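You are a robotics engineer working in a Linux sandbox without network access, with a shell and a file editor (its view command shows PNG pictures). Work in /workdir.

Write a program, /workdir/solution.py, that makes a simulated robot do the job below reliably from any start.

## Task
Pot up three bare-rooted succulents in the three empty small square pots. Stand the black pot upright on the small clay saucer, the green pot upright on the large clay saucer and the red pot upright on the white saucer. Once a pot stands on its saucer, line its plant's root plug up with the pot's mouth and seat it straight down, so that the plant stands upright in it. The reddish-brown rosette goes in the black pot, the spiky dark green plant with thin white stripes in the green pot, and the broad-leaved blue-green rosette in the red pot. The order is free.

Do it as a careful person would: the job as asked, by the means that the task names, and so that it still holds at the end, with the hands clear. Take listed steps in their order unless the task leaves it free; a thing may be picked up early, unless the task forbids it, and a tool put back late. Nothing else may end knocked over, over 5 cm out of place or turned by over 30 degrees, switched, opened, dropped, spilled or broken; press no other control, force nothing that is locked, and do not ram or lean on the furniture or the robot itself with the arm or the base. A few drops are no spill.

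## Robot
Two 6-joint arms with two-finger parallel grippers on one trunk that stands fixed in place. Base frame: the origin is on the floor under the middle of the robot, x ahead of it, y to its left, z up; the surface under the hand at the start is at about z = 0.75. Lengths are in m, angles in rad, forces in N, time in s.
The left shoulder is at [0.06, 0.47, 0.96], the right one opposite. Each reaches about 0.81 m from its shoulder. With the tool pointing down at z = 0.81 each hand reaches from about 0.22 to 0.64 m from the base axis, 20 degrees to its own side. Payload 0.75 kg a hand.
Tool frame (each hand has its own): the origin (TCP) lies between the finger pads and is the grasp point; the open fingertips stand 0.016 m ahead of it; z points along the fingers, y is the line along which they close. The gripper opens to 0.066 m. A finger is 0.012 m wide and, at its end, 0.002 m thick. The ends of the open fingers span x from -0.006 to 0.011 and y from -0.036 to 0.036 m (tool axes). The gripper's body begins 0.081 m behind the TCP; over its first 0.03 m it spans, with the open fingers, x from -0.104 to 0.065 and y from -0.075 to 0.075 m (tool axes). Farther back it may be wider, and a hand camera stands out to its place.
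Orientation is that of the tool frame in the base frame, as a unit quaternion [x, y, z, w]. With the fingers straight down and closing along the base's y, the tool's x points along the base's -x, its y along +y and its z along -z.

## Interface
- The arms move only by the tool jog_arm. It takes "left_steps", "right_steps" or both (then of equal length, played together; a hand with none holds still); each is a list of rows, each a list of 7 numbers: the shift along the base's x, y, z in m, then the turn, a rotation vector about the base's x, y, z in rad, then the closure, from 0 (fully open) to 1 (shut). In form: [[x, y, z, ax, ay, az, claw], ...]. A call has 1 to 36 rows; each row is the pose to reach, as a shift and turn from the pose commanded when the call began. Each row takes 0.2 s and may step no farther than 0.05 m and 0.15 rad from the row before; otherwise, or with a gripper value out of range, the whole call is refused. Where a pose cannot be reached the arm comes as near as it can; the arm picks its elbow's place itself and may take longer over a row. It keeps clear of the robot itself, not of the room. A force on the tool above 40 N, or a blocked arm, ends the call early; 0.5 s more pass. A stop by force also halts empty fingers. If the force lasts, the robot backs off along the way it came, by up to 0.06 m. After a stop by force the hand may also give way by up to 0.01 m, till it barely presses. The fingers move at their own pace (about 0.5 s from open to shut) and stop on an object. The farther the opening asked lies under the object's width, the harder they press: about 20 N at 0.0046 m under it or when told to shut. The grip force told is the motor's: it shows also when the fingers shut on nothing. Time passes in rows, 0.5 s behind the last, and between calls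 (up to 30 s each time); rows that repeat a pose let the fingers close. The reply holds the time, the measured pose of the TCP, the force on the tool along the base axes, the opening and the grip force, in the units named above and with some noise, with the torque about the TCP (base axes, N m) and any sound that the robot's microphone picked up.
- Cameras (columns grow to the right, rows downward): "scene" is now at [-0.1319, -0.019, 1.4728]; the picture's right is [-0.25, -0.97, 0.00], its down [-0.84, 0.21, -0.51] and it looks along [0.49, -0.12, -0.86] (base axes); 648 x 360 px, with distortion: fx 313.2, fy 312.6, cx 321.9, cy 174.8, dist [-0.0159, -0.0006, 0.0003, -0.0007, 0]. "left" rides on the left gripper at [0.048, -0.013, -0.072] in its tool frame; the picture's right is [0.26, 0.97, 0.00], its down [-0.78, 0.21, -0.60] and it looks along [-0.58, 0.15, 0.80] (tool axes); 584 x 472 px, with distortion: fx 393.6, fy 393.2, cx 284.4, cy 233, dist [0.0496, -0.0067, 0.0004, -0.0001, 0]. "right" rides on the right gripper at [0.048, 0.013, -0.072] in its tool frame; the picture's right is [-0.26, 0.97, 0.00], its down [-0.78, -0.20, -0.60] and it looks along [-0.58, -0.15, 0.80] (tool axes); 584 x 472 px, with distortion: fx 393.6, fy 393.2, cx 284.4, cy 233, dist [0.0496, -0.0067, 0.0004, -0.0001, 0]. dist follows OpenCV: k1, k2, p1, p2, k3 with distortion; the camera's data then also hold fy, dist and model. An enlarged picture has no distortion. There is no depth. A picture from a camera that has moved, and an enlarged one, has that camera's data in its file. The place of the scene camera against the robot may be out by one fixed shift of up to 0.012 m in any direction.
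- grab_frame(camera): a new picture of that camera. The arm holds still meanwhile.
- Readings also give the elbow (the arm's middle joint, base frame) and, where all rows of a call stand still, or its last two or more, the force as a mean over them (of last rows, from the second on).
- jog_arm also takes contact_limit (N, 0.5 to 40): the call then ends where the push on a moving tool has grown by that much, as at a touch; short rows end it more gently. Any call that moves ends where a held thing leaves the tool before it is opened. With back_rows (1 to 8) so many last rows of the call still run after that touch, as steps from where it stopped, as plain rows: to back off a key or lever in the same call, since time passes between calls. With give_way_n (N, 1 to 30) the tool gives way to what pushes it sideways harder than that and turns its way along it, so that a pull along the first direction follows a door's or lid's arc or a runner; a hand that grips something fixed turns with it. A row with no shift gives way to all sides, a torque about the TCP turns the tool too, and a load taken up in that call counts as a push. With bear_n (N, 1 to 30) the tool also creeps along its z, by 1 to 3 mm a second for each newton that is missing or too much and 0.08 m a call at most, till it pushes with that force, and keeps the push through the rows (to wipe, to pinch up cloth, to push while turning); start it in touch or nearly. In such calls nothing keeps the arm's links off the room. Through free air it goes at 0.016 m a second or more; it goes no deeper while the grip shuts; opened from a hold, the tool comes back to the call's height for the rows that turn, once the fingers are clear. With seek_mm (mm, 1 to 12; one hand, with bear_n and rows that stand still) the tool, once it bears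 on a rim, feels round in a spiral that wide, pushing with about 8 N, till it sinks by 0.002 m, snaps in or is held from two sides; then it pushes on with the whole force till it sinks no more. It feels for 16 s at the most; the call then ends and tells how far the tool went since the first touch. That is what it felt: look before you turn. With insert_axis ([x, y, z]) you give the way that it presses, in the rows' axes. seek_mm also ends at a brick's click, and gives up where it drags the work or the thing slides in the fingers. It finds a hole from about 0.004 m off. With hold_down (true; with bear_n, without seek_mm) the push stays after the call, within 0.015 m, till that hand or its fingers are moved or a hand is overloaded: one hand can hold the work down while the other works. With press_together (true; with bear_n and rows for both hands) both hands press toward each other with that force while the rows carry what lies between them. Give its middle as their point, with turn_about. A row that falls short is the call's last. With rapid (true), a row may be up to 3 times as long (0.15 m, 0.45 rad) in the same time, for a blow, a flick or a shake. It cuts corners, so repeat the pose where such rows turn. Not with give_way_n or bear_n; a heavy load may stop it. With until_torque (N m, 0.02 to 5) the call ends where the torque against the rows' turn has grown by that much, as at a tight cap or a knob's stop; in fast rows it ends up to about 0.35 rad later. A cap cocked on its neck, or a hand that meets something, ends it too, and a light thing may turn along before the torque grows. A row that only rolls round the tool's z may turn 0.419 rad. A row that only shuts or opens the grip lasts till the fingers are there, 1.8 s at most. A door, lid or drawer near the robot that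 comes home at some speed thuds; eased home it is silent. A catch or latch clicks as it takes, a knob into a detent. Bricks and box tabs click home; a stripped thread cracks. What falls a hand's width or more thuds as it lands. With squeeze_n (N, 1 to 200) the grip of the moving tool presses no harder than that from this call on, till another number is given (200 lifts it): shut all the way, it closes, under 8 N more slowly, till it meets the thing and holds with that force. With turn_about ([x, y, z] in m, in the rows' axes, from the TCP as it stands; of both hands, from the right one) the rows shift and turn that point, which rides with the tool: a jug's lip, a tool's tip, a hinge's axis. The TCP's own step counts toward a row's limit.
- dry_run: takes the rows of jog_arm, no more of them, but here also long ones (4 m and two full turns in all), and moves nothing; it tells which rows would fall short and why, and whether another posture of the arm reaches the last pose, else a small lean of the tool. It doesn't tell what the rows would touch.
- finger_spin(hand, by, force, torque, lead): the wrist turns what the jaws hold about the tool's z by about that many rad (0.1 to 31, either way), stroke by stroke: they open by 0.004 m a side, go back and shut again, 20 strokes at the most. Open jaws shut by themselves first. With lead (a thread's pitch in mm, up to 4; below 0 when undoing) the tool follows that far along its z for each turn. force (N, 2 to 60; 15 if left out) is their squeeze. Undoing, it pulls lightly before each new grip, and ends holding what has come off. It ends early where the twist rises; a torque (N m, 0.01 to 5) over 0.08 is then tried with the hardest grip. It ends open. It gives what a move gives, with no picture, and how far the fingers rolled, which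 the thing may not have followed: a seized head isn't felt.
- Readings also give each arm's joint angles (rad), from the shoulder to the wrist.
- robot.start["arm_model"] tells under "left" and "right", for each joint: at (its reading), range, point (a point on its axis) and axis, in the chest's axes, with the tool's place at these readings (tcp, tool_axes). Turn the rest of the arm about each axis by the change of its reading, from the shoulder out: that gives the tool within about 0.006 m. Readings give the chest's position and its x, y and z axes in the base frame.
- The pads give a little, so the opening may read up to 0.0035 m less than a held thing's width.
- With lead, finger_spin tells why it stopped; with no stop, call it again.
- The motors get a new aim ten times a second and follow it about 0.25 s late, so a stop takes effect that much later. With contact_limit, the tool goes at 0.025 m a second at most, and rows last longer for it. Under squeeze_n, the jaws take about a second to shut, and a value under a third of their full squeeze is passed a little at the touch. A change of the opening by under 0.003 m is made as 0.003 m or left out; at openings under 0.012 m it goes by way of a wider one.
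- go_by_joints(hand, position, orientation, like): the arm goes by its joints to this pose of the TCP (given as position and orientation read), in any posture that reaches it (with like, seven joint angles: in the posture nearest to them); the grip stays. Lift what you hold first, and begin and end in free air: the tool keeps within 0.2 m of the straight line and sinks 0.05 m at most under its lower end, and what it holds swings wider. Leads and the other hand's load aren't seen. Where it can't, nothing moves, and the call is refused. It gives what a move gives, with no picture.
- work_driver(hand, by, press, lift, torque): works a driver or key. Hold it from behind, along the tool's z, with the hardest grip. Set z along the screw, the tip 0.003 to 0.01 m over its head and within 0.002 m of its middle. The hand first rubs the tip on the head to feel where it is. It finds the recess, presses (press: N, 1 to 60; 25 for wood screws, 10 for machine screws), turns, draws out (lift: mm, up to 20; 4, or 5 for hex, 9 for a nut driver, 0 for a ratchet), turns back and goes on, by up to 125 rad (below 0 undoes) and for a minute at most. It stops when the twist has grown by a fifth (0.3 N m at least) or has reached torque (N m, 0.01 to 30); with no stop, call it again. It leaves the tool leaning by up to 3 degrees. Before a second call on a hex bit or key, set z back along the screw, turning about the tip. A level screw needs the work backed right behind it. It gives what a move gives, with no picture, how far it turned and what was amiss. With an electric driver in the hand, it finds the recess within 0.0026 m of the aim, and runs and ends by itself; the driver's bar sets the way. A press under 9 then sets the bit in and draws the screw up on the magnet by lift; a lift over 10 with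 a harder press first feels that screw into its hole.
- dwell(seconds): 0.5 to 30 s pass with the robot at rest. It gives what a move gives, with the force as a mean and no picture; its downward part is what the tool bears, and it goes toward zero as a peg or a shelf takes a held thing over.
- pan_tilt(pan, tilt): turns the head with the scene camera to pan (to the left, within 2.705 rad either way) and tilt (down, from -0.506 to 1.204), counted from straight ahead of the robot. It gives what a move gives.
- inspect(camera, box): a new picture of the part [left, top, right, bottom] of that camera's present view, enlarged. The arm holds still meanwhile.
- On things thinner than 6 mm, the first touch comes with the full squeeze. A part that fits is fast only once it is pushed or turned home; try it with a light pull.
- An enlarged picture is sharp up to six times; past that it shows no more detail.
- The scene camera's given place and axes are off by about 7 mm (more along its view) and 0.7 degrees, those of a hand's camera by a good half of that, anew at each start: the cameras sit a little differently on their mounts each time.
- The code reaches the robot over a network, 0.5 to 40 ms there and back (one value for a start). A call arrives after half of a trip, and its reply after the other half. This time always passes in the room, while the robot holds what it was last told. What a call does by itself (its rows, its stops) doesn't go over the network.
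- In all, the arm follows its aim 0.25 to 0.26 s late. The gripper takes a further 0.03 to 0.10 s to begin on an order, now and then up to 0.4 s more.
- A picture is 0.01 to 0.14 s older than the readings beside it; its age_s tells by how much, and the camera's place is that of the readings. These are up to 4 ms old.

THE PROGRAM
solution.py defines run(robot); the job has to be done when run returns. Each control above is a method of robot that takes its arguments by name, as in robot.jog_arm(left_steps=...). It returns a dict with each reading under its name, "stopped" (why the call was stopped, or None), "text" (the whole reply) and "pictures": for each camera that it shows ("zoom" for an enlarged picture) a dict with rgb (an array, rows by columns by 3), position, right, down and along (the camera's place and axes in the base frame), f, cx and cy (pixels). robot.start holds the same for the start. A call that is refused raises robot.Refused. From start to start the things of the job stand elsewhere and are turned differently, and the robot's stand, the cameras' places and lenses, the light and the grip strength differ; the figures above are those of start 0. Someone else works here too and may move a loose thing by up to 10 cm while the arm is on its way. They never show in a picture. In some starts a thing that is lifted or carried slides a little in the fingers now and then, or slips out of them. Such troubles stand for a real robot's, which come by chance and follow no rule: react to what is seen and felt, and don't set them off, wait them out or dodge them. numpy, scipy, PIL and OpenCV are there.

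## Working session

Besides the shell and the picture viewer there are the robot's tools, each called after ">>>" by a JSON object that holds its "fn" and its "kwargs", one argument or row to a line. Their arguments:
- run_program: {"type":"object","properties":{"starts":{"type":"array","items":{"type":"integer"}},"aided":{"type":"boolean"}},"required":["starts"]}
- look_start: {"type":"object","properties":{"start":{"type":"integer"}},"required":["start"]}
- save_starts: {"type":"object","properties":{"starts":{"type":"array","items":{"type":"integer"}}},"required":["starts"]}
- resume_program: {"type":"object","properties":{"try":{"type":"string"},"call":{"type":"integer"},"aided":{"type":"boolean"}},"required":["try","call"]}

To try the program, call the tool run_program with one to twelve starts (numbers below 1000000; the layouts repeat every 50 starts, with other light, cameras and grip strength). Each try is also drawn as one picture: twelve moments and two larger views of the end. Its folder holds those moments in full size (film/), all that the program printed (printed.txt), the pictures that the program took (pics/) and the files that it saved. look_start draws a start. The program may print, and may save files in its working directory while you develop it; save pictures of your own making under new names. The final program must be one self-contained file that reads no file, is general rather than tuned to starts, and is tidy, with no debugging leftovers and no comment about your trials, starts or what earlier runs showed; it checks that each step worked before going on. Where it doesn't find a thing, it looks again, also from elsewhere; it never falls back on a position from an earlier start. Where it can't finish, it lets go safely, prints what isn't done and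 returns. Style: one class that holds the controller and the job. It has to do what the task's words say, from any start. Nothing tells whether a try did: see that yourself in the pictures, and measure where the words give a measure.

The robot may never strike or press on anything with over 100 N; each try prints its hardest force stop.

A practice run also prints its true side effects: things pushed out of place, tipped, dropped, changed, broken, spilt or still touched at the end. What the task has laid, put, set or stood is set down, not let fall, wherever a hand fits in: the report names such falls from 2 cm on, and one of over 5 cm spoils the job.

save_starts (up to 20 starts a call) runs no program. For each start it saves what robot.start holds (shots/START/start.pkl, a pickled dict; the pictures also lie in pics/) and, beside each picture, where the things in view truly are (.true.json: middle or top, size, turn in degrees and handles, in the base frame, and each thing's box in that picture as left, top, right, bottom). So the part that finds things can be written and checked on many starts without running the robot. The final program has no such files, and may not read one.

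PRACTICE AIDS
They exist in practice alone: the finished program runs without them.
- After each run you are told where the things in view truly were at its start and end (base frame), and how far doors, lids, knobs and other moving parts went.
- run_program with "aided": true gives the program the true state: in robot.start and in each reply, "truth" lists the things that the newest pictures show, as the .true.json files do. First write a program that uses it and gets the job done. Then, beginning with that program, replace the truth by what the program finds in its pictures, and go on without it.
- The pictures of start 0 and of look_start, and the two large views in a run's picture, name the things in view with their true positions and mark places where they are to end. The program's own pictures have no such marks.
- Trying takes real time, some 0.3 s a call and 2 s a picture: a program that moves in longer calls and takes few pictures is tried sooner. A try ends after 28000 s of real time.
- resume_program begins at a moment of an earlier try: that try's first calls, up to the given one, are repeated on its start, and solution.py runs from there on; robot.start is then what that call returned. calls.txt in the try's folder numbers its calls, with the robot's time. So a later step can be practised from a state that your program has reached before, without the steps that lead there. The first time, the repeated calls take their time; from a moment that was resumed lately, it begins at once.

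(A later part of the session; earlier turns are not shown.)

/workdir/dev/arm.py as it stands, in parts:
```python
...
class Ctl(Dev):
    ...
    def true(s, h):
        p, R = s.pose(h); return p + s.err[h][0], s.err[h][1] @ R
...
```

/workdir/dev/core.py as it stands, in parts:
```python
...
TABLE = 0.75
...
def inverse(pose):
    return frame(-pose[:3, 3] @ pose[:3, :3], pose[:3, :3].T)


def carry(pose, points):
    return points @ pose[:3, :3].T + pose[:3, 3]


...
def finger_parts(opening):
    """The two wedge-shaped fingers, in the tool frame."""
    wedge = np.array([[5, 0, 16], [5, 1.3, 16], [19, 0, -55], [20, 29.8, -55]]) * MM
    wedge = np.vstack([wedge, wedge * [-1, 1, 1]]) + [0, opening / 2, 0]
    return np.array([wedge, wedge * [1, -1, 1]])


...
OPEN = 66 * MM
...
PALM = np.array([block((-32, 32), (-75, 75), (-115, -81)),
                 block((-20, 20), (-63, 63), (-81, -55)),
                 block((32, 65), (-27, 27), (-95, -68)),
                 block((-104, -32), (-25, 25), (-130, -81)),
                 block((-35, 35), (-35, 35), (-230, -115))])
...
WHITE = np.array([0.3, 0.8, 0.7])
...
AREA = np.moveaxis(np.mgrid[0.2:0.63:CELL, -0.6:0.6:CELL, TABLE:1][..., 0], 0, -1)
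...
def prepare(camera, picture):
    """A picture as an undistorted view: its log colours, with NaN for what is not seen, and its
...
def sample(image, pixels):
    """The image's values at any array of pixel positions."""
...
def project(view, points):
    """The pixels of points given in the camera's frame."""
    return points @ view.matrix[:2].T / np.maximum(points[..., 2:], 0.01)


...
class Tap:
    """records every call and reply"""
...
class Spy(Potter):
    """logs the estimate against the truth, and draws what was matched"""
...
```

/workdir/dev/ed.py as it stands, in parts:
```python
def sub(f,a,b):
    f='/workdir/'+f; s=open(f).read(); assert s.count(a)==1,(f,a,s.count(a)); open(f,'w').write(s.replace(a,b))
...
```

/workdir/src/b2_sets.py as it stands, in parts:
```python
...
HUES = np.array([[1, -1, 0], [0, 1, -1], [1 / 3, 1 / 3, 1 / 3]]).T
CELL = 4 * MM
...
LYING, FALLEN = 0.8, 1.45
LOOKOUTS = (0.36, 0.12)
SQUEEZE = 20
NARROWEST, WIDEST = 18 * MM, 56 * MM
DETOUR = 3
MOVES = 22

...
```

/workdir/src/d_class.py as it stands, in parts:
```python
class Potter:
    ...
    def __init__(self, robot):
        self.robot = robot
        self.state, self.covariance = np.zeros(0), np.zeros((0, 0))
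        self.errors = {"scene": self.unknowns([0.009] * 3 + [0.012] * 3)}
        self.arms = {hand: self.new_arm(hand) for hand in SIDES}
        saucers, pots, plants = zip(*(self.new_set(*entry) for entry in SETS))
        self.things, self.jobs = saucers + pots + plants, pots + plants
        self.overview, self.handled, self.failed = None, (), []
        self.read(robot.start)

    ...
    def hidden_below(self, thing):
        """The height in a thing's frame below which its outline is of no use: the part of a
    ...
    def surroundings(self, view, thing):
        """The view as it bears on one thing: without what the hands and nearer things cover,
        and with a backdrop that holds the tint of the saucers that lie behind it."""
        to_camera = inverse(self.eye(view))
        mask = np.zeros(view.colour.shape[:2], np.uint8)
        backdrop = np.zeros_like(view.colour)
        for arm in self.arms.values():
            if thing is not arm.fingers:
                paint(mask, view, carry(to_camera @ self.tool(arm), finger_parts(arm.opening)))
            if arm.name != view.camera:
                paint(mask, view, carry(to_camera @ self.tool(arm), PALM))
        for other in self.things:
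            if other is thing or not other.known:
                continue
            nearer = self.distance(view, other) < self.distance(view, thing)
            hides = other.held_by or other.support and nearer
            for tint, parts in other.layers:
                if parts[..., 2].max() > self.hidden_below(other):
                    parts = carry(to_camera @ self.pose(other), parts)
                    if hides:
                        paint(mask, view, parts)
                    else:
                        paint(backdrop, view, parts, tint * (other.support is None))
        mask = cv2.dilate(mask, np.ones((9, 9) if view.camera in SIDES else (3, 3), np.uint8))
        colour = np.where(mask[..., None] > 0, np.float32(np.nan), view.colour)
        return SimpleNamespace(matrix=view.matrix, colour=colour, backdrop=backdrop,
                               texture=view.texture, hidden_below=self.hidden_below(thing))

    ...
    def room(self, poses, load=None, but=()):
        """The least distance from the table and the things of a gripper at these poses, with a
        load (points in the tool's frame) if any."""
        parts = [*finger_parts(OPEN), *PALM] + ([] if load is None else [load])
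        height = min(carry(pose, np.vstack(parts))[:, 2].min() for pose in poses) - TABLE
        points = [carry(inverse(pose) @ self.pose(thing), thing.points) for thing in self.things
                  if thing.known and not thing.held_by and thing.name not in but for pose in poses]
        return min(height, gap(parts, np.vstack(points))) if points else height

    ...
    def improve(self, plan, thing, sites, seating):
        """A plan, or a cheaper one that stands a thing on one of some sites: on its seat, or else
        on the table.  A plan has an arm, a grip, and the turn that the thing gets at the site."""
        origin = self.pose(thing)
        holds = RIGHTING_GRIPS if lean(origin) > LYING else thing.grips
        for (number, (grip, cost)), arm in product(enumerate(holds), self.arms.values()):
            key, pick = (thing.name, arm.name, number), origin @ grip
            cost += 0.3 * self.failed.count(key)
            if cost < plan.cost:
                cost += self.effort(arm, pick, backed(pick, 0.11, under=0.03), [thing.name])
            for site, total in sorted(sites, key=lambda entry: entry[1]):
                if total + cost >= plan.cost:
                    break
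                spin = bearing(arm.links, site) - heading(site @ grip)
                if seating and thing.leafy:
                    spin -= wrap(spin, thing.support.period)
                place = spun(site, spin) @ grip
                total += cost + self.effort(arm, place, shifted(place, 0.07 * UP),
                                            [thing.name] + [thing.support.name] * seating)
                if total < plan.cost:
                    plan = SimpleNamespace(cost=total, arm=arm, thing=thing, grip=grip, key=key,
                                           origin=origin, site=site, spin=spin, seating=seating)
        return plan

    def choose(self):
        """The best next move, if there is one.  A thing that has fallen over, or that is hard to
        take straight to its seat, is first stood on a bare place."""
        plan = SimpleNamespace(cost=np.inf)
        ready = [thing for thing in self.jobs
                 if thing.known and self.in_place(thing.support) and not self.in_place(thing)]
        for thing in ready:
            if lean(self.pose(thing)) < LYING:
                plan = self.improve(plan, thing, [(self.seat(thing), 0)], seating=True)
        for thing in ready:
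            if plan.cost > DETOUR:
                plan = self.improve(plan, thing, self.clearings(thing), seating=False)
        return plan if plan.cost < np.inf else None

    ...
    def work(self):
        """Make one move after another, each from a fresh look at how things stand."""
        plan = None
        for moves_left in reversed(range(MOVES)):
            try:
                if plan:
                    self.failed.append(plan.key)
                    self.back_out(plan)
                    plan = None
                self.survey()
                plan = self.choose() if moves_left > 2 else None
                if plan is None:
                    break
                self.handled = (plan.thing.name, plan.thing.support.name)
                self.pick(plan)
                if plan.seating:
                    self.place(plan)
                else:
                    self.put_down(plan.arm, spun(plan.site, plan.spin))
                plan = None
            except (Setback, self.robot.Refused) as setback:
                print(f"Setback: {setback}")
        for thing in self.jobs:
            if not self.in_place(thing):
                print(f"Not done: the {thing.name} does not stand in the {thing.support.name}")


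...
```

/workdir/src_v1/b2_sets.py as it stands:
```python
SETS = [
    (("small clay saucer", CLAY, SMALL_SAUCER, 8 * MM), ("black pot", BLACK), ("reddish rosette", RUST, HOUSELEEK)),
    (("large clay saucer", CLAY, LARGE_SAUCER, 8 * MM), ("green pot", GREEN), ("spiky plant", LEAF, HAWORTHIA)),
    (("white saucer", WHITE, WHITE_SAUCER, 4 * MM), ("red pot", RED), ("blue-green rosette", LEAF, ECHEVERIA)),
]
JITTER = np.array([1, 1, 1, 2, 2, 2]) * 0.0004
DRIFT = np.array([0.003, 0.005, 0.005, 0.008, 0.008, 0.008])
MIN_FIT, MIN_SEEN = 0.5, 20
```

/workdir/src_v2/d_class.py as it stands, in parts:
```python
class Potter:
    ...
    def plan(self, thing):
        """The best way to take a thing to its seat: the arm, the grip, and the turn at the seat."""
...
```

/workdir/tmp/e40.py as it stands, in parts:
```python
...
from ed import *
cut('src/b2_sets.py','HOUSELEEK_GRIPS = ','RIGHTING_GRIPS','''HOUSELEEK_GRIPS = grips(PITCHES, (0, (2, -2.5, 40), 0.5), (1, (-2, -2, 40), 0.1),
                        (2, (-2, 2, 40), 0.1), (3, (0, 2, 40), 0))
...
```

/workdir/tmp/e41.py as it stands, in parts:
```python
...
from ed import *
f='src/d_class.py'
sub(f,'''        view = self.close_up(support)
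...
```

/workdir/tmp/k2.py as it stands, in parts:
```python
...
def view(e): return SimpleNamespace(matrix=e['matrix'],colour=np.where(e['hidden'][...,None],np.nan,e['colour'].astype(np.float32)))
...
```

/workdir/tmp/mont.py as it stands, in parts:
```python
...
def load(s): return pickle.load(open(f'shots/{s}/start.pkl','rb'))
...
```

```bash
cd /workdir; grep -n "SURVEY\|FOUND\|PLACED\|PICK" runs/039_start150/log.txt | cut -c1-140; awk '$1>=228 && $1<=240' runs/039_start150/log.txt | cut -c1-120 | head -60; cat tmp/t31.py; ls dev
```

```text
1:0 SURVEY
50:27 FOUND white saucer[-4.2 -0.1 -0.0|0|t0/0] large clay saucer[-3.7 1.0 0.0|0|t0/0] small clay saucer[-3.2 1.8 0.0|0|t0/0] red pot[-4.4 -
51:27 PICK red pot right cost 0.25 side 90 pitch 0.05 rel yaw 121 {'name': 'blue echeveria nursery pot', 'centre': [0.322, -0.431, 0.779], '
104:54 PLACED red pot right cost 0.25 side 90 pitch 0.05 rel yaw -0 {'name': 'blue echeveria nursery pot', 'centre': [0.481, -0.384, 0.783],
105:54 SURVEY
118:58 FOUND white saucer[-9.0 1.9 -0.2|0|t0/0] large clay saucer[-6.7 3.1 0.0|0|t0/0] small clay saucer[-4.9 3.9 0.0|0|t0/0] red pot[-9.1 1
119:58 PICK blue-green rosette right cost 0.14 side 135 pitch 0.05 rel yaw 52 {'name': 'blue echeveria', 'centre': [0.309, -0.158, 0.797], '
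180:86 PLACED blue-green rosette right cost 0.14 side 135 pitch 0.05 rel yaw 44 {'name': 'blue echeveria', 'centre': [0.476, -0.389, 0.804],
181:86 SURVEY
194:90 FOUND white saucer[-8.2 2.4 -0.3|0|t0/0] large clay saucer[-7.2 3.6 0.1|0|t0/0] small clay saucer[-6.4 4.4 0.0|0|t0/0] red pot[-7.9 2
195:90 PICK black pot left cost 0.25 side 180 pitch 0.25 rel yaw -52 {'name': 'red houseleek nursery pot', 'centre': [0.351, 0.126, 0.779], 
261:119 PLACED black pot left cost 0.25 side 180 pitch 0.25 rel yaw 0 {'name': 'red houseleek nursery pot', 'centre': [0.463, 0.118, 0.787],
262:119 SURVEY
276:124 FOUND white saucer[-7.2 0.4 -0.4|0|t0/0] large clay saucer[-3.6 1.6 0.2|0|t0/0] small clay saucer[0.1 2.7 0.1|0|t1/0] red pot[-7.3 0
277:124 PICK reddish rosette left cost 0.23 side 177 pitch 0.25 rel yaw 56 {'name': 'red houseleek', 'centre': [0.468, 0.272, 0.793], 'size'
329:157 PLACED reddish rosette left cost 0.23 side 177 pitch 0.25 rel yaw -3 {'name': 'red houseleek', 'centre': [0.457, 0.121, 0.804], 'siz
330:157 SURVEY
343:161 FOUND white saucer[-6.8 0.0 -0.4|0|t0/0] large clay saucer[-2.5 1.2 0.2|0|t0/0] small clay saucer[1.2 2.1 0.7|0|t1/0] red pot[-7.0 0
344:161 PICK green pot right cost 0.29 side 90 pitch 0.25 rel yaw 40 {'name': 'zebra haworthia nursery pot', 'centre': [0.324, -0.072, 0.779
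406:191 PLACED green pot right cost 0.29 side 90 pitch 0.25 rel yaw -0 {'name': 'zebra haworthia nursery pot', 'centre': [0.458, -0.106, 0.7
407:191 SURVEY
423:197 FOUND white saucer[-6.4 -0.1 -0.5|0|t0/0] large clay saucer[-2.7 1.5 0.9|0|t1/0] small clay saucer[1.3 2.0 0.6|0|t1/0] red pot[-6.7 
424:197 PICK spiky plant right cost 0.74 side 38 pitch 0.45 rel yaw -39 {'name': 'zebra haworthia', 'centre': [0.306, 0.045, 0.803], 'size':
480:225 PLACED spiky plant right cost 0.74 side 38 pitch 0.45 rel yaw 36 {'name': 'zebra haworthia', 'centre': [0.461, -0.105, 0.814], 'size
481:225 SURVEY
568:249 FOUND white saucer[-6.3 -0.1 -0.5|0|t0/0] large clay saucer[-2.4 1.4 0.5|0|t1/0] small clay saucer[1.4 2.0 0.6|0|t1/0] red pot[-6.6 
228     scene 228 white saucer 184 0.82 [-6.3 -0.1 -0.5|0|t0/0]
228     scene 228 large clay saucer 173 0.90 [-2.4 1.4 0.5|0|t1/0]
228     scene 228 small clay saucer 89 0.93 [1.5 2.0 0.6|0|t1/0]
228     scene 228 red pot 88 1.00 [-6.6 0.2 -0.0|-1|t1/0]
229     scene 229 green pot 141 0.91 [-2.3 0.7 1.2|-0|t1/0]
229     scene 229 green pot 141 0.91 [-2.3 0.7 1.2|-0|t1/0]
229     scene 228 black pot 66 0.88 [4.0 2.0 -1.4|-1|t1/0]
229     scene 228 blue-green rosette 144 0.65 [-8.3 0.7 0.1|-1|t0/0]
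230     scene 230 spiky plant 179 0.40 [-3.3 1.2 1.3|2|t1/0]
230     scene 230 spiky plant 178 0.39 [-4.5 7.6 0.2|-8|t5/0]
231     scene 231 spiky plant 214 0.38 [-2.8 -7.4 1.2|-136|t0/0]
231     scene 231 spiky plant 190 0.31 [2.3 2.8 1.2|-147|t0/0]
232     scene 232 spiky plant 263 0.21 [117.7 166.3 -11.0|-80|t0/0]
232     scene 232 spiky plant 269 0.31 [130.3 173.7 -11.0|-74|t0/0]
233     scene 233 spiky plant 181 0.39 [4.7 1.3 1.2|-74|t0/0]
233     scene 233 spiky plant 172 0.41 [-3.9 1.3 1.2|4|t0/0]
234     scene 234 spiky plant 278 0.11 [134.4 339.9 -11.0|-109|t0/0]
234     scene 234 spiky plant 266 0.09 [131.9 354.7 -11.0|-39|t0/0]
235     scene 235 spiky plant 286 0.33 [184.7 -359.9 -11.0|136|t0/0]
235     scene 235 spiky plant 250 0.38 [184.6 -359.1 -11.0|54|t0/0]
236     scene 236 spiky plant 239 0.29 [179.7 93.3 8.0|-121|t81/0]
236     scene 236 spiky plant 260 0.28 [170.8 93.2 11.4|54|t81/0]
236     scene 236 spiky plant 295 0.26 [241.0 183.4 11.8|-21|t85/0]
236     scene 236 spiky plant 292 0.29 [230.6 189.0 10.8|159|t75/0]
236     scene 236 spiky plant 274 0.28 [170.4 80.3 12.6|-135|t90/0]
237     scene 237 spiky plant 109 0.34 [132.9 -282.8 14.6|-52|t79/0]
237     scene 237 spiky plant 88 0.28 [104.4 -397.8 8.7|-113|t90/0]
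237     scene 237 spiky plant 93 0.37 [107.1 -401.1 16.5|85|t87/0]
237     scene 237 spiky plant 92 0.34 [133.8 -277.5 13.9|166|t85/0]
237     scene 237 spiky plant 79 0.30 [102.5 -396.2 10.9|-104|t91/0]
238     scene 238 spiky plant 123 0.38 [100.1 -36.8 6.5|38|t76/0]
238     scene 238 spiky plant 103 0.41 [92.9 -12.2 5.2|74|t73/0]
238     scene 238 spiky plant 78 0.25 [107.0 -32.8 9.6|124|t86/0]
238     scene 238 spiky plant 137 0.23 [106.4 -31.4 9.2|175|t83/0]
238     scene 238 spiky plant 67 0.25 [95.2 -29.6 6.3|-63|t90/0]
238     scene 228 reddish rosette 112 0.40 [4.1 1.8 -0.4|-0|t2/0]
239     scene 239 reddish rosette 106 0.91 [4.4 1.8 -0.1|-0|t2/0]
239     scene 239 reddish rosette 106 0.91 [4.4 1.8 -0.1|-0|t2/0]
240   move left [-31.4 -79.1 -57. ] err [ 0.4  0.9 -1.6  0.1  0.5 -0.1] w 65.9
import sys,glob,re,collections,numpy as np
D=collections.defaultdict(list); F=collections.defaultdict(list)
for run in sorted(sum([glob.glob('/workdir/runs/'+a) for a in sys.argv[1:]],[])):
    ins=False; best={}
    try: L=open(run+'/log.txt').read().split('\n')
    except: continue
    for l in L:
        if 'SURVEY' in l: ins=True; best={}; bad={}
        elif 'FOUND' in l:
            ins=False
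            for k,v in best.items(): D[k].append((*v,run[-12:]))
            for k,v in bad.items(): F[k].append((*v,run[-12:]))
        elif ins:
            m=re.match(r'(\d+) +scene (\d+) (.*?) (\d+) (\S+) \[(\S+) (\S+) (\S+)\|(\S+)\|t(\d+)/(\d+)',l)
            if not m: continue
            k=m[3]; seen,fit=int(m[4]),float(m[5]); ok=np.hypot(float(m[6]),float(m[7]))<22 and int(m[10])<20 and int(m[11])<10 and abs(float(m[9]))<12
            if int(m[11])>=10: continue
            if ok: best[k]=max(best.get(k,(0,0,0)),(fit,seen,int(m[2])))
            elif fit>=.45: bad[k]=max(bad.get(k,(0,0,0)),(fit,seen,int(m[2]),int(m[10])))
for k in D:
    a=sorted(D[k]); print(k,len(a),'true fit p0,5,50',np.percentile([x[0] for x in a],[0,5,50]),'seen',np.percentile([x[1] for x in a],[0,5,50]),a[:3]); print('     false',sorted(F[k])[::-1][:6])
align.py
aligned.pkl
arm.py
armfit.py
build.py
calib.pkl
calib.py
carve.py
cols.py
core.py
crops.pkl
crops.py
crops2.pkl
crops2.py
ctl.py
ctl2.py
devlib.py
e1.py
e2.py
e3.py
e4.py
e5.py
e6.py
ed.py
edges.pkl
fing.py
fview.py
held.py
hooks.py
kin.py
lay.py
leafE.pkl
leaffit.py
leaffit2.py
leaves.pkl
leaves_v1.pkl
lg.py
mk.py
mount.pkl
overviews.pkl
plugfit.py
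prune.py
replay.py
rows.pkl
snap.py
snaptest.py
table.py
tints.py
tr.py
truthfit.py
views.pkl
views.py
vis.py
x1.py
x2.py
x3.py
x4.py
x5.py
x6.py
x7.py
x8.py
```

```bash
cd /workdir; cat > dev/fake.py <<'EOF'
"""python3 dev/fake.py RUN... : plays the recorded replies to the present code (as long as the kinds of call agree); log in tmp/fake/RUN/log.txt"""
import sys,glob,pickle,os
sys.path.insert(0,'/workdir/dev')
from core import *
class End(Exception): pass
class Fake:
    class Refused(Exception): pass
    def __init__(s,run):
        s.start,s.rec=pickle.load(open(run+'/tap.pkl','rb')); s.k=0
    def __getattr__(s,name):
        def call(**kw):
            # skip or repeat moves so that pictures stay in step
            if s.k>=len(s.rec): raise End('end')
            while s.rec[s.k][0]!=name:
                if name=='jog_arm' and s.last: return s.last
                if s.rec[s.k][0]=='jog_arm' or s.rec[s.k][0]=='inspect': s.k+=1
                else: raise End('%s at %d, recorded %s'%(name,s.k+1,s.rec[s.k][0]))
                if s.k>=len(s.rec): raise End('end')
            r=dict(s.rec[s.k][2]); s.k+=1
            if r.get('pictures'): r['pictures']={k:dict(p,rgb=cv2.imdecode(p['rgb'],1)) for k,p in r['pictures'].items()}
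            if name=='jog_arm': s.last=r
            return r
        return call
if __name__=='__main__':
  for run in sorted(sum([glob.glob('/workdir/runs/'+a) for a in sys.argv[1:]],[])):
    d='/workdir/tmp/fake/'+os.path.basename(run); os.makedirs(d,exist_ok=True); os.chdir(d)
    f=Fake(run); f.last=None; p=Spy(Tap(f))
    try: p.work(); print(run,'ended',f.k,len(f.rec))
    except End as e: print(run,e,f.k,len(f.rec))
EOF
python3 - <<'EOF'
import sys; sys.path.insert(0,'dev')
from ed import *
sub('src/d_class.py','''        backdrop = np.zeros_like(view.colour)
''','''        bright = view.colour.mean(axis=2, keepdims=True) > BRIGHT
        backdrop = np.float32(WHITE * bright * (self.hidden_below(thing) > 0))
''')
sub('src/b2_sets.py','LOOKOUTS =','BRIGHT = 5.0\nLOOKOUTS =')
EOF
export OMP_NUM_THREADS=1; python3 dev/mk.py; time python3 dev/fake.py 039_start150; grep "spiky" tmp/fake/039_start150/log.txt | tail -8 | cut -c1-200
```

```text
/workdir/runs/039_start150 inspect at 241, recorded grab_frame 240 249
204     right 204 spiky plant 221 0.89 [-0.9 2.0 0.1|-1|t0/0]
204     right 204 spiky plant? 220 0.89 [-0.5 2.2 0.1|-1|t0/0]
206     right 206 spiky plant 234 0.92 [-0.9 1.4 0.2|-1|t0/0]
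206     right 206 spiky plant? 235 0.91 [-1.0 1.4 0.2|-1|t1/0]
209 PLACE spiky plant right cost 0.74 side 38 pitch 0.45 rel yaw -38 {'name': 'zebra haworthia', 'centre': [0.31, 0.049, 0.821], 'size': [0.063, 0.061, 0.106], 'yaw': -11.0, 'tilt': 2, 'foot_top_z': [
228 PLACED spiky plant right cost 0.74 side 38 pitch 0.45 rel yaw 36 {'name': 'zebra haworthia', 'centre': [0.461, -0.105, 0.814], 'size': [0.063, 0.061, 0.106], 'yaw': 42.0, 'tilt': 0, 'foot_top_z': 
233     scene 233 spiky plant 184 0.89 [-4.3 2.3 0.8|-1|t1/0]
233     scene 233 spiky plant 184 0.89 [-4.3 2.3 0.8|-1|t1/0]
real	1m55.096s
user	1m27.905s
sys	0m28.784s
```

```bash
cd /workdir; cat > tmp/t43.py <<'EOF'
import sys,glob,pickle
sys.path.insert(0,'/workdir/dev')
from core import *
for run in sorted(glob.glob('/workdir/runs/03[2-9]*')):
    try: st,calls=pickle.load(open(run+'/tap.pkl','rb'))
    except: continue
    out=[]
    for name,kw,r in calls:
        if name=='grab_frame' and kw['camera']=='scene':
            p=r['pictures']['scene']; v=prepare('scene',dict(p,rgb=cv2.imdecode(p['rgb'],1)))
            g=sample(v.colour,project(v,carry(inverse(v.pose),AREA))).mean(axis=-1)
            out.append('scene table %.2f p90 %.2f p99 %.2f'%(np.nanmedian(g),*np.nanpercentile(g,[90,99]))); break
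    z=[];h=[]
    for name,kw,r in calls:
        if name=='inspect': z.append(np.median(np.log(cv2.imdecode(r['pictures']['zoom']['rgb'],1)+12.).mean(axis=2)))
        if name=='grab_frame' and kw['camera']!='scene' and len(h)<8: h.append(np.median(np.log(cv2.imdecode(r['pictures'][kw['camera']]['rgb'],1)+12.).mean(axis=2)))
    print(run[-12:],out,'zoom',' '.join('%.2f'%x for x in np.percentile(z,[0,50,100])),'hand',' '.join('%.2f'%x for x in np.percentile(h,[0,50,100])) if h else '')
EOF
python3 tmp/t43.py | tail -42
```

```text
032_start101 ['scene table 4.25 p90 4.93 p99 5.47'] zoom 4.17 4.29 5.13 hand 4.25 4.33 4.53
032_start104 ['scene table 4.40 p90 5.50 p99 5.56'] zoom 4.20 4.43 5.42 hand 4.58 4.65 4.77
032_start105 ['scene table 4.42 p90 5.44 p99 5.56'] zoom 4.20 4.56 5.21 hand 4.13 4.37 4.52
032_start108 ['scene table 4.59 p90 5.11 p99 5.57'] zoom 4.13 4.40 4.71 hand 4.21 4.48 4.60
032_start112 ['scene table 4.51 p90 5.29 p99 5.56'] zoom 4.28 4.46 5.31 hand 4.45 4.61 4.76
032_start117 ['scene table 4.49 p90 5.53 p99 5.59'] zoom 4.21 4.49 5.11 hand 4.61 4.67 4.76
032_start118 ['scene table 4.34 p90 5.43 p99 5.56'] zoom 4.14 4.38 5.37 hand 4.45 4.56 4.82
032_start119 ['scene table 4.54 p90 5.26 p99 5.59'] zoom 4.28 4.57 5.44 hand 4.13 4.22 4.39
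032_start122 ['scene table 4.61 p90 5.25 p99 5.58'] zoom 4.09 4.43 5.16 hand 4.48 4.63 4.85
032_start127 ['scene table 4.36 p90 5.45 p99 5.54'] zoom 4.20 4.49 4.86 hand 4.72 4.79 4.94
032_start128 ['scene table 4.62 p90 5.57 p99 5.59'] zoom 4.32 4.72 5.24 hand 4.33 4.41 4.62Traceback (most recent call last):
  File "/workdir/tmp/t43.py", line 17, in <module>
    print(run[-12:],out,'zoom',' '.join('%.2f'%x for x in np.percentile(z,[0,50,100])),'hand',' '.join('%.2f'%x for x in np.percentile(h,[0,50,100])) if h else '')
                                                          ~~~~~~~~~~~~~^^^^^^^^^^^^^^
    return _quantile_unchecked(
        a, q, axis, out, overwrite_input, method, keepdims, weights)
    return _ureduce(a,
                    func=_quantile_ureduce_func,
    ...<5 lines>...
                    overwrite_input=overwrite_input,
                    method=method)
    r = func(a, **kwargs)
    result = _quantile(arr,
                       quantiles=q,
    ...<2 lines>...
                       out=out,
                       weights=wgt)
    slices_having_nans = np.isnan(arr[-1, ...])
                                  ~~~^^^^^^^^^
IndexError: index -1 is out of bounds for axis 0 with size 0
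```

```bash
cd /workdir; sed -i 's/^BRIGHT = 5.0/BRIGHT = 5.1/' src/b2_sets.py; ls shots | head -60 | tr '\n' ' '; python3 - <<'EOF'
import json,glob,collections,numpy as np
D=collections.defaultdict(list)
for f in glob.glob('/workdir/shots/*/pics/*scene*.true.json')+glob.glob('/workdir/shots/*/*scene*.true.json'):
    j=json.load(open(f)); j=j if isinstance(j,list) else j.get('things',j)
    for t in j:
        c=t.get('centre') or t.get('top'); 
        if c is None or 'size' not in t: continue
        D[t['name']].append([*c,*t['size'][:3]] if len(t['size'])==3 else [*c,*t['size'],0])
np.set_printoptions(precision=3,suppress=True,linewidth=200)
for k,v in D.items():
    v=np.array(v); print('%-32s'%k,len(v),'min',v.min(0)[:3],'max',v.max(0)[:3],'size',np.median(v,0)[3:],'near edge %.3f'%(v[:,0]-v[:,3:5].min(1)/2).min(), 'top %.3f'%(v[:,2]+v[:,5]/2).max())
EOF
```

```text
0 1 10 11 12 13 14 15 16 17 18 19 2 20 21 22 23 24 25 26 27 28 29 3 4 5 6 7 8 9 red houseleek nursery pot        30 min [0.245 0.064 0.779] max [0.435 0.324 0.779] size [0.051 0.051 0.058] near edge 0.220 top 0.808
pot saucer                       30 min [0.388 0.098 0.758] max [0.521 0.34  0.758] size [0.061 0.061 0.   ] near edge 0.358 top 0.758
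zebra haworthia nursery pot      30 min [ 0.246 -0.228  0.779] max [0.396 0.009 0.779] size [0.051 0.051 0.058] near edge 0.221 top 0.808
clay saucer                      60 min [ 0.42  -0.107  0.758] max [0.551 0.062 0.764] size [0.122 0.122 0.014] near edge 0.345 top 0.778
blue echeveria nursery pot       30 min [ 0.245 -0.464  0.779] max [ 0.505 -0.232  0.779] size [0.051 0.051 0.058] near edge 0.220 top 0.808
saucer                           30 min [ 0.395 -0.403  0.754] max [ 0.563 -0.149  0.754] size [0.102 0.102 0.   ] near edge 0.344 top 0.754
red houseleek                    30 min [0.241 0.161 0.793] max [0.5   0.421 0.793] size [0.052 0.055 0.086] near edge 0.215 top 0.836
pot spare                        52 min [ 0.245 -0.228  0.753] max [0.435 0.324 0.753] size [0.037 0.037 0.   ] near edge 0.227 top 0.753
zebra haworthia                  30 min [ 0.25  -0.037  0.803] max [0.379 0.108 0.803] size [0.063 0.061 0.106] near edge 0.220 top 0.856
blue echeveria                   30 min [ 0.247 -0.329  0.797] max [ 0.369 -0.103  0.797] size [0.07  0.056 0.094] near edge 0.219 top 0.844
pot red                          28 min [ 0.257 -0.464  0.753] max [ 0.505 -0.232  0.753] size [0.037 0.037 0.   ] near edge 0.239 top 0.753
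white saucer                     28 min [ 0.395 -0.403  0.761] max [ 0.563 -0.149  0.761] size [0.179 0.176 0.022] near edge 0.307 top 0.772
plant saucer                     30 min [0.388 0.098 0.76 ] max [0.521 0.34  0.76 ] size [0.1  0.1  0.02] near edge 0.338 top 0.770
metal scoop                      19 min [0.545 0.2   0.771] max [0.645 0.3   0.771] size [0.219 0.075 0.041] near edge 0.508 top 0.791
potting mix tub                  4 min [0.625 0.035 0.785] max [0.675 0.085 0.785] size [0.148 0.148 0.071] near edge 0.551 top 0.821
green echeveria                  8 min [ 0.655 -0.281  0.801] max [ 0.755 -0.181  0.801] size [0.072 0.078 0.096] near edge 0.619 top 0.849
green echeveria nursery pot      3 min [ 0.658 -0.279  0.779] max [ 0.659 -0.179  0.779] size [0.051 0.051 0.058] near edge 0.633 top 0.808
coral cactus                     1 min [ 0.678 -0.489  0.772] max [ 0.678 -0.489  0.772] size [0.077 0.057 0.1  ] near edge 0.650 top 0.822
spoon                            1 min [0.622 0.3   0.759] max [0.622 0.3   0.759] size [0.189 0.039 0.018] near edge 0.603 top 0.768
```

```bash
cd /workdir; python3 - <<'EOF'
import sys; sys.path.insert(0,'dev')
from ed import *
f='src/d_class.py'
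sub(f,'''        """The least distance from the table and the things of a gripper at these poses, with a
        load (points in the tool's frame) if any."""
        parts = [*finger_parts(OPEN), *PALM] + ([] if load is None else [load])
        height = min(carry(pose, np.vstack(parts))[:, 2].min() for pose in poses) - TABLE
''','''        """How near a gripper at these poses, with its load (points in the tool's frame) if any,
        comes to the table, to the stores at the back of it, and to the things."""
        parts = [*finger_parts(OPEN), *PALM] + ([] if load is None else [load])
        x, _, z = np.vstack([carry(pose, np.vstack(parts)) for pose in poses]).T
        height = min(z.min() - TABLE, np.maximum(STORES_FRONT - x, z - STORES_TOP).min())
''')
sub(f,"plan = SimpleNamespace(cost=np.inf)","plan = SimpleNamespace(cost=TOO_AWKWARD)")
sub(f,"return plan if plan.cost < np.inf else None","return plan if plan.cost < TOO_AWKWARD else None")
sub(f,"self.overview, self.handled, self.failed = None, (), []","self.overview, self.handled, self.tried = None, (), []")
sub(f,"self.failed.count(key)","self.tried.count(key)")
sub(f,"""                    self.failed.append(plan.key)
""","")
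sub(f,"""                self.handled = (plan.thing.name, plan.thing.support.name)
""","""                self.handled = (plan.thing.name, plan.thing.support.name)
                self.tried.append(plan.key)
""")
sub('src/b2_sets.py','DETOUR = 3\n','STORES_FRONT, STORES_TOP = 0.625, 0.85\nDETOUR, TOO_AWKWARD = 3, 9\n')
EOF
python3 dev/mk.py final; cat tmp/t11.py; echo ------; cat tmp/t41.py
```

```text
import sys; sys.path[:0]=['dev']
from lay import *
from multiprocessing import Pool
def one(s):
    p=layout(s)
    if not p: return '%d incomplete'%s
    out=[]; p.overview=prepare('scene',p.robot.start['pictures']['scene']); t0=time.time()
    for _ in range(10):
        pl=p.choose()
        if pl is None: break
        t=pl.thing; pick=p.pose(t)@pl.grip; place=spun(pl.site,pl.spin)@pl.grip
        room=p.room([pick,backed(pick,.03),backed(pick,.06),place],but=(t.name,t.support.name))
        el=min(wrap(joint_angles(pl.arm.links,q,pl.arm.links.zero))[2] for q in (pick,place,shifted(place,.07*UP)))
        if pl.cost>1.3: out.append('%s %.1f %s s%.0f p%.2f room %.0f el %.2f'%(t.name[:5],pl.cost,pl.arm.name[0],heading(pl.grip)/np.pi*2%4,np.pi-lean(pl.grip),room*1e3,el)+('' if pl.seating else ' STAGE %s'%np.round(pl.site[:2,3]*1e3)))
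        p.assume(t,spun(pl.site,pl.spin),np.zeros(6))
    if not all(map(p.in_place,p.jobs)): out.append('STUCK')
    return '%d '%s+' | '.join(out)
if __name__=='__main__':
    for r in Pool(2).imap(one,range(30)):
        if len(r)>4: print(r)
------
import sys,collections; sys.path[:0]=['dev']
from lay import *
from multiprocessing import Pool
def one(s):
    out=[]
    for k in (7,6,8):
      p=layout(s)
      if not p: return '%d incomplete'%s
      p.overview=prepare('scene',p.robot.start['pictures']['scene'])
      for pot in p.things[3:6]: p.assume(pot,spun(p.seat(pot),s*.7),np.zeros(6))
      t=p.things[k]; home=p.pose(t); r=''
      for yaw in np.arange(0,6.28,.5236):
        p.assume(t,spun(home,yaw),np.zeros(6)); pl=p.improve(SimpleNamespace(cost=np.inf),t,[(p.seat(t),0)],True)
        r+='X' if pl.cost>9 else '%d'%pl.cost
      out.append(r)
    return '%2d '%s+' '.join(out)
if __name__=='__main__':
    R=Pool(2).map(one,range(30))
    for a,b in zip(R[::2],R[1::2]): print(a,'  ',b)
```

>>> {"fn": "run_program", "kwargs": {
  "starts": [162]
}}

```text
start 162: the program ran to its end; ended at 338 s after 205 calls; force stops 0; side effects: pot spare was dropped, not set down; picture: runs/040_start162/film.png
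truly, at the start (base frame, m): red houseleek nursery pot middle [0.383, 0.156, 0.779], turned 178.0 degrees; pot saucer top [0.489, 0.199, 0.758], turned 176.0 degrees; zebra haworthia nursery pot middle [0.374, -0.018, 0.779], turned 115.0 degrees; clay saucer top [0.551, 0.04, 0.758], turned 173.0 degrees; blue echeveria nursery pot middle [0.359, -0.289, 0.779], turned -72.0 degrees; saucer top [0.532, -0.149, 0.754], turned 179.0 degrees; red houseleek middle [0.448, 0.418, 0.793], turned -174.0 degrees; pot spare top [0.383, 0.156, 0.753], turned 178.0 degrees; zebra haworthia middle [0.372, 0.081, 0.803], turned 4.0 degrees; pot spare top [0.374, -0.018, 0.753], turned 115.0 degrees; blue echeveria middle [0.36, -0.131, 0.797], turned 174.0 degrees; plant saucer middle [0.489, 0.199, 0.76], turned 176.0 degrees; white saucer middle [0.532, -0.149, 0.761], turned 179.0 degrees; clay saucer middle [0.551, 0.04, 0.764], turned 173.0 degrees
truly, at the end (base frame, m): red houseleek nursery pot middle [0.486, 0.198, 0.787], turned -120.0 degrees; pot saucer top [0.489, 0.199, 0.758], turned 176.0 degrees; zebra haworthia nursery pot middle [0.268, -0.046, 0.029], turned 62.0 degrees; clay saucer top [0.551, 0.04, 0.758], turned 173.0 degrees; blue echeveria nursery pot middle [0.528, -0.149, 0.783], turned -151.0 degrees; saucer top [0.532, -0.149, 0.754], turned 179.0 degrees; red houseleek middle [0.486, 0.199, 0.804], turned 150.0 degrees; pot spare top [0.486, 0.198, 0.761], turned -120.0 degrees; zebra haworthia middle [0.372, 0.081, 0.803], turned 4.0 degrees; pot spare top [0.268, -0.046, 0.003], turned 62.0 degrees; blue echeveria middle [0.531, -0.144, 0.804], turned 120.0 degrees; pot red top [0.528, -0.149, 0.757], turned -151.0 degrees; plant saucer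 middle [0.489, 0.199, 0.76], turned 176.0 degrees; metal scoop middle [0.645, 0.3, 0.771], turned 82.0 degrees; watering jug middle [0.685, 0.585, 0.822], turned 110.0 degrees; white saucer middle [0.532, -0.149, 0.761], turned 179.0 degrees
Not done: the green pot does not stand in the large clay saucer
Not done: the spiky plant does not stand in the green pot
```

View /workdir/runs/040_start162/film.png

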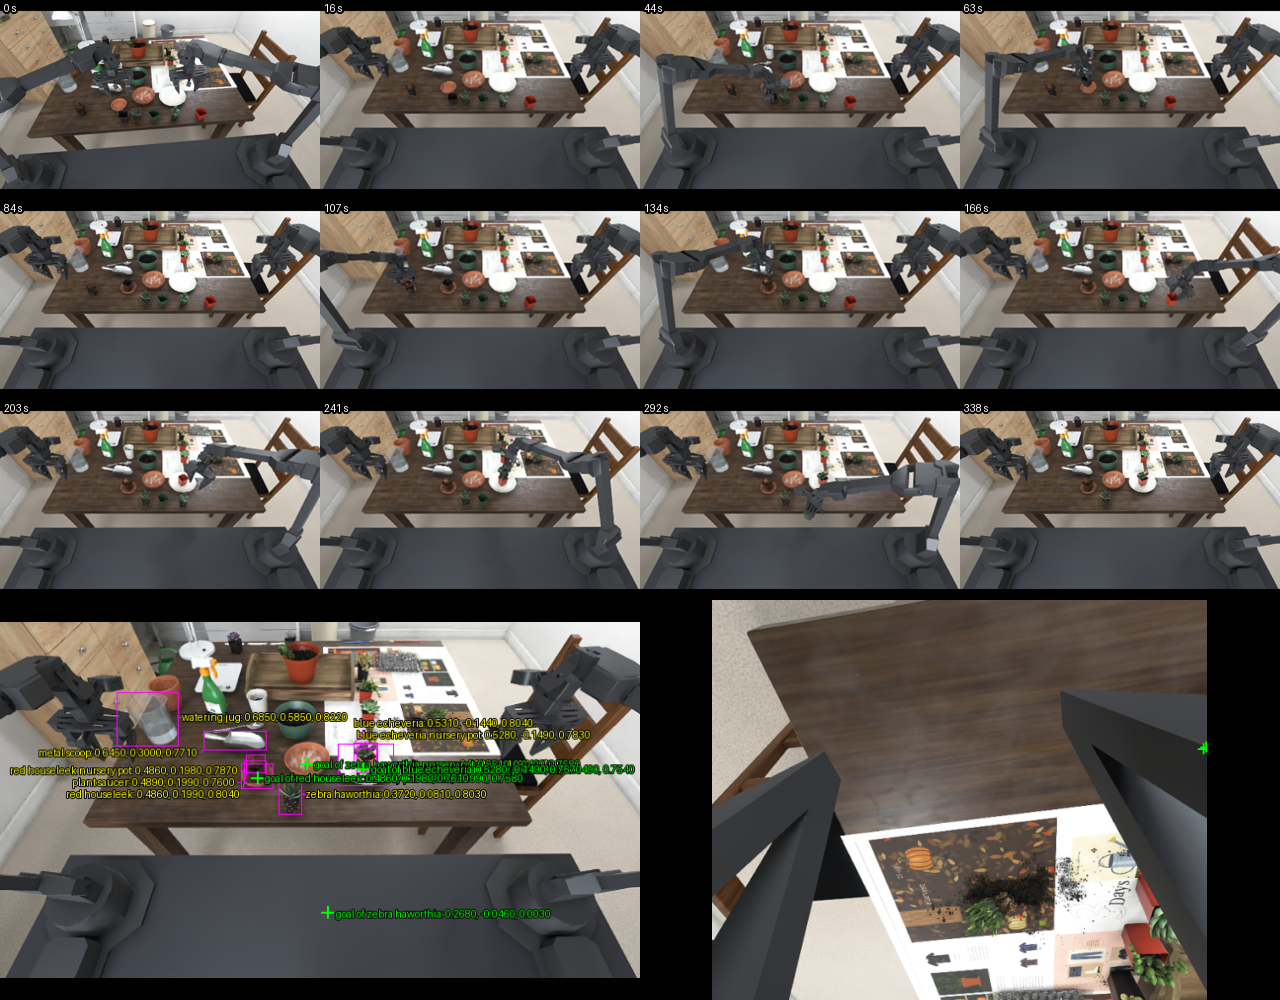

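```bash
cd /workdir/runs/040_start162; cat printed.txt; cut -c1-170 calls.txt | head -210 | awk 'NR>100' ; ls pics | wc -l; ls
```

```text
Not done: the green pot does not stand in the large clay saucer
Not done: the spiky plant does not stand in the green pot
101 152.7 s jog_arm
102 154.2 s jog_arm
103 154.2 s grab_frame
104 156.2 s jog_arm
105 156.2 s grab_frame
106 158.6 s jog_arm
107 158.6 s grab_frame
108 161.7 s jog_arm
109 163.4 s jog_arm
110 163.5 s grab_frame
111 166.3 s jog_arm
112 171.8 s jog_arm
113 171.8 s grab_frame
114 174.4 s jog_arm
115 174.4 s grab_frame
116 175.0 s inspect
117 176.9 s jog_arm
118 176.9 s grab_frame
119 179.4 s jog_arm
120 180.9 s jog_arm
121 182.4 s jog_arm
122 184.8 s jog_arm
123 186.4 s jog_arm
124 192.2 s jog_arm
125 192.2 s grab_frame
126 192.2 s inspect
127 192.5 s inspect
128 200.4 s jog_arm
129 203.1 s jog_arm
130 203.1 s grab_frame
131 206.5 s jog_arm
132 206.5 s grab_frame
133 208.9 s jog_arm
134 208.9 s grab_frame
135 212.2 s jog_arm
136 212.2 s grab_frame
137 215.4 s jog_arm
138 217.2 s jog_arm
139 217.2 s grab_frame
140 219.9 s jog_arm
141 224.2 s jog_arm
142 224.2 s grab_frame
143 226.6 s jog_arm
144 228.8 s jog_arm
145 230.3 s jog_arm
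146 230.3 s grab_frame
147 230.8 s inspect
148 232.8 s jog_arm
149 234.3 s jog_arm
150 235.8 s jog_arm
151 237.3 s jog_arm
152 237.4 s grab_frame
153 239.7 s jog_arm
154 241.2 s jog_arm
155 242.7 s jog_arm
156 242.7 s grab_frame
157 246.2 s jog_arm
158 248.0 s jog_arm
159 249.5 s jog_arm
160 253.0 s jog_arm
161 259.0 s jog_arm
162 259.0 s grab_frame
163 259.3 s inspect
164 259.6 s inspect
165 268.6 s jog_arm
166 270.7 s jog_arm
167 270.7 s grab_frame
168 274.0 s jog_arm
169 274.0 s grab_frame
170 276.2 s jog_arm
171 277.7 s jog_arm
172 277.7 s grab_frame
173 280.1 s jog_arm
174 280.1 s grab_frame
175 283.3 s jog_arm
176 285.0 s jog_arm
177 285.0 s grab_frame
178 287.2 s jog_arm
179 291.5 s jog_arm
180 293.0 s jog_arm
181 293.1 s grab_frame
182 295.5 s jog_arm
183 297.2 s jog_arm
184 298.7 s jog_arm
185 301.1 s jog_arm
186 302.8 s jog_arm
187 308.9 s jog_arm
188 308.9 s grab_frame
189 309.0 s inspect
190 309.3 s inspect
191 309.5 s inspect
192 309.8 s inspect
193 310.1 s inspect
194 310.4 s inspect
195 310.8 s inspect
196 314.0 s jog_arm
197 314.0 s grab_frame
198 318.4 s jog_arm
199 318.4 s grab_frame
200 324.9 s jog_arm
201 327.4 s jog_arm
202 327.4 s grab_frame
203 331.8 s jog_arm
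204 331.8 s grab_frame
205 337.8 s jog_arm
194
calls.txt
film
film.png
pics
printed.txt
solution.py
```

```bash
cd /workdir; export OMP_NUM_THREADS=1; cat dev/lay.py; time python3 tmp/t11.py; grep -h "PICK" runs/032_start112/log.txt | cut -c1-100; cat > tmp/t44.py <<'EOF'
import sys,glob,pickle
sys.path[:0]=['/workdir/dev']
from lay import *
ims=[]
for run in sorted(glob.glob('/workdir/runs/039*')+glob.glob('/workdir/runs/032*112'))[:9]:
    st,calls=pickle.load(open(run+'/tap.pkl','rb'))
    r=[r for n,kw,r in calls if n=='grab_frame' and kw['camera']=='scene'][0]; pic=r['pictures']['scene']; v=prepare('scene',dict(pic,rgb=cv2.imdecode(pic['rgb'],1)))
    A=np.moveaxis(np.mgrid[0.1:0.7:CELL, -0.6:0.6:CELL, TABLE:1][..., 0], 0, -1)
    col=sample(v.colour,project(v,carry(inverse(v.pose),A))); h=col@HUES; h-=np.nanmedian(h[25:133],axis=(0,1))
    bare=np.all(np.abs(h)<[.09,.07,.5],axis=-1); w=ndimage.distance_transform_edt(np.pad(bare,1))[1:-1,1:-1]*CELL
    im=np.uint8(255*((np.exp(np.nan_to_num(col[...,::-1],nan=3))-12).clip(0,255)/255)**.6); im[(w>.04)]=im[w>.04]//2+np.uint8([0,100,0]); im[25]=(255,255,0); im[50]=(255,255,0)
    ims.append(cv2.resize(im[::-1,::-1],None,fx=1.6,fy=1.6))
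cv2.imwrite('tmp/bare.png',np.vstack([np.hstack(ims[k:k+3]) for k in (0,3,6)]))
EOF
python3 tmp/t44.py
```

```text
import sys,time,json,glob; sys.path[:0]=['dev','tmp']
from core import *
class Fake:
    def __init__(s,start): s.start=start
def layout(s):
    start=pickle.load(open(f'shots/{s}/start.pkl','rb')); p=Potter(Fake(start)); T={}
    for f in glob.glob(f'shots/{s}/pics/*.true.json')+glob.glob(f'shots/{s}/*.true.json'):
        J=json.load(open(f)); J=J if isinstance(J,list) else J.get('things',J)
        for t in J:
            if 'centre' in t: T[t['name']]=t
    if any(TRUE[t.name] not in T for t in p.things): return None
    for t in p.things: p.assume(t,true_pose(T[TRUE[t.name]]),np.zeros(6))
    p.T=T; return p
8 spiky 1.5 r s1 p0.60 room 43 el 1.03
12 green 6.4 r s0 p0.05 room 35 el 1.09 STAGE [ 344. -192.] | green 6.0 r s0 p0.05 room 40 el 1.88 STAGE [ 344. -192.] | green 6.0 r s0 p0.05 room 40 el 1.88 STAGE [ 344. -192.] | green 6.0 r s0 p0.05 room 40 el 1.88 STAGE [ 344. -192.] | green 6.0 r s0 p0.05 room 40 el 1.88 STAGE [ 344. -192.] | green 6.0 r s0 p0.05 room 40 el 1.88 STAGE [ 344. -192.] | STUCK
18 incomplete
19 green 1.4 r s1 p0.60 room 33 el 0.95 | spiky 1.4 l s2 p0.45 room 40 el 0.90
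26 spiky 1.4 r s1 p0.60 room 42 el 1.10
29 incomplete
27 PICK black pot left cost 0.20 side 3 pitch 0.05 rel yaw -50 {'name': 'red houseleek nursery pot',
61 PICK reddish rosette left cost 0.24 side 3 pitch 0.05 rel yaw 103 {'name': 'red houseleek', 'cent
98 PICK red pot right cost 0.53 side 1 pitch 0.25 rel yaw 79 {'name': 'blue echeveria nursery pot', 
132 PICK blue-green rosette right cost 0.60 side 2 pitch 0.25 rel yaw -53 {'name': 'blue echeveria',
168 PICK green pot right cost 6.20 side 1 pitch 0.25 rel yaw 60 {'name': 'zebra haworthia nursery po
196 PICK green pot right cost 4.06 side 1 pitch 0.25 rel yaw -1 {'name': 'zebra haworthia nursery po
225 PICK green pot right cost 6.14 side 1 pitch 0.25 rel yaw -2 {'name': 'zebra haworthia nursery po
252 PICK green pot right cost 4.13 side 1 pitch 0.25 rel yaw -2 {'name': 'zebra haworthia nursery po
281 PICK green pot right cost 6.17 side 1 pitch 0.25 rel yaw -2 {'name': 'zebra haworthia nursery po
307 PICK green pot right cost 4.03 side 1 pitch 0.05 rel yaw -0 {'name': 'zebra haworthia nursery po
335 PICK green pot left cost 1.56 side 0 pitch 0.60 rel yaw 23 {'name': 'zebra haworthia nursery pot
373 PICK spiky plant left cost 1.15 side 3 pitch 0.60 rel yaw -35 {'name': 'zebra haworthia', 'centr
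real	1m6.685s
user	2m8.758s
sys	0m0.834s
```

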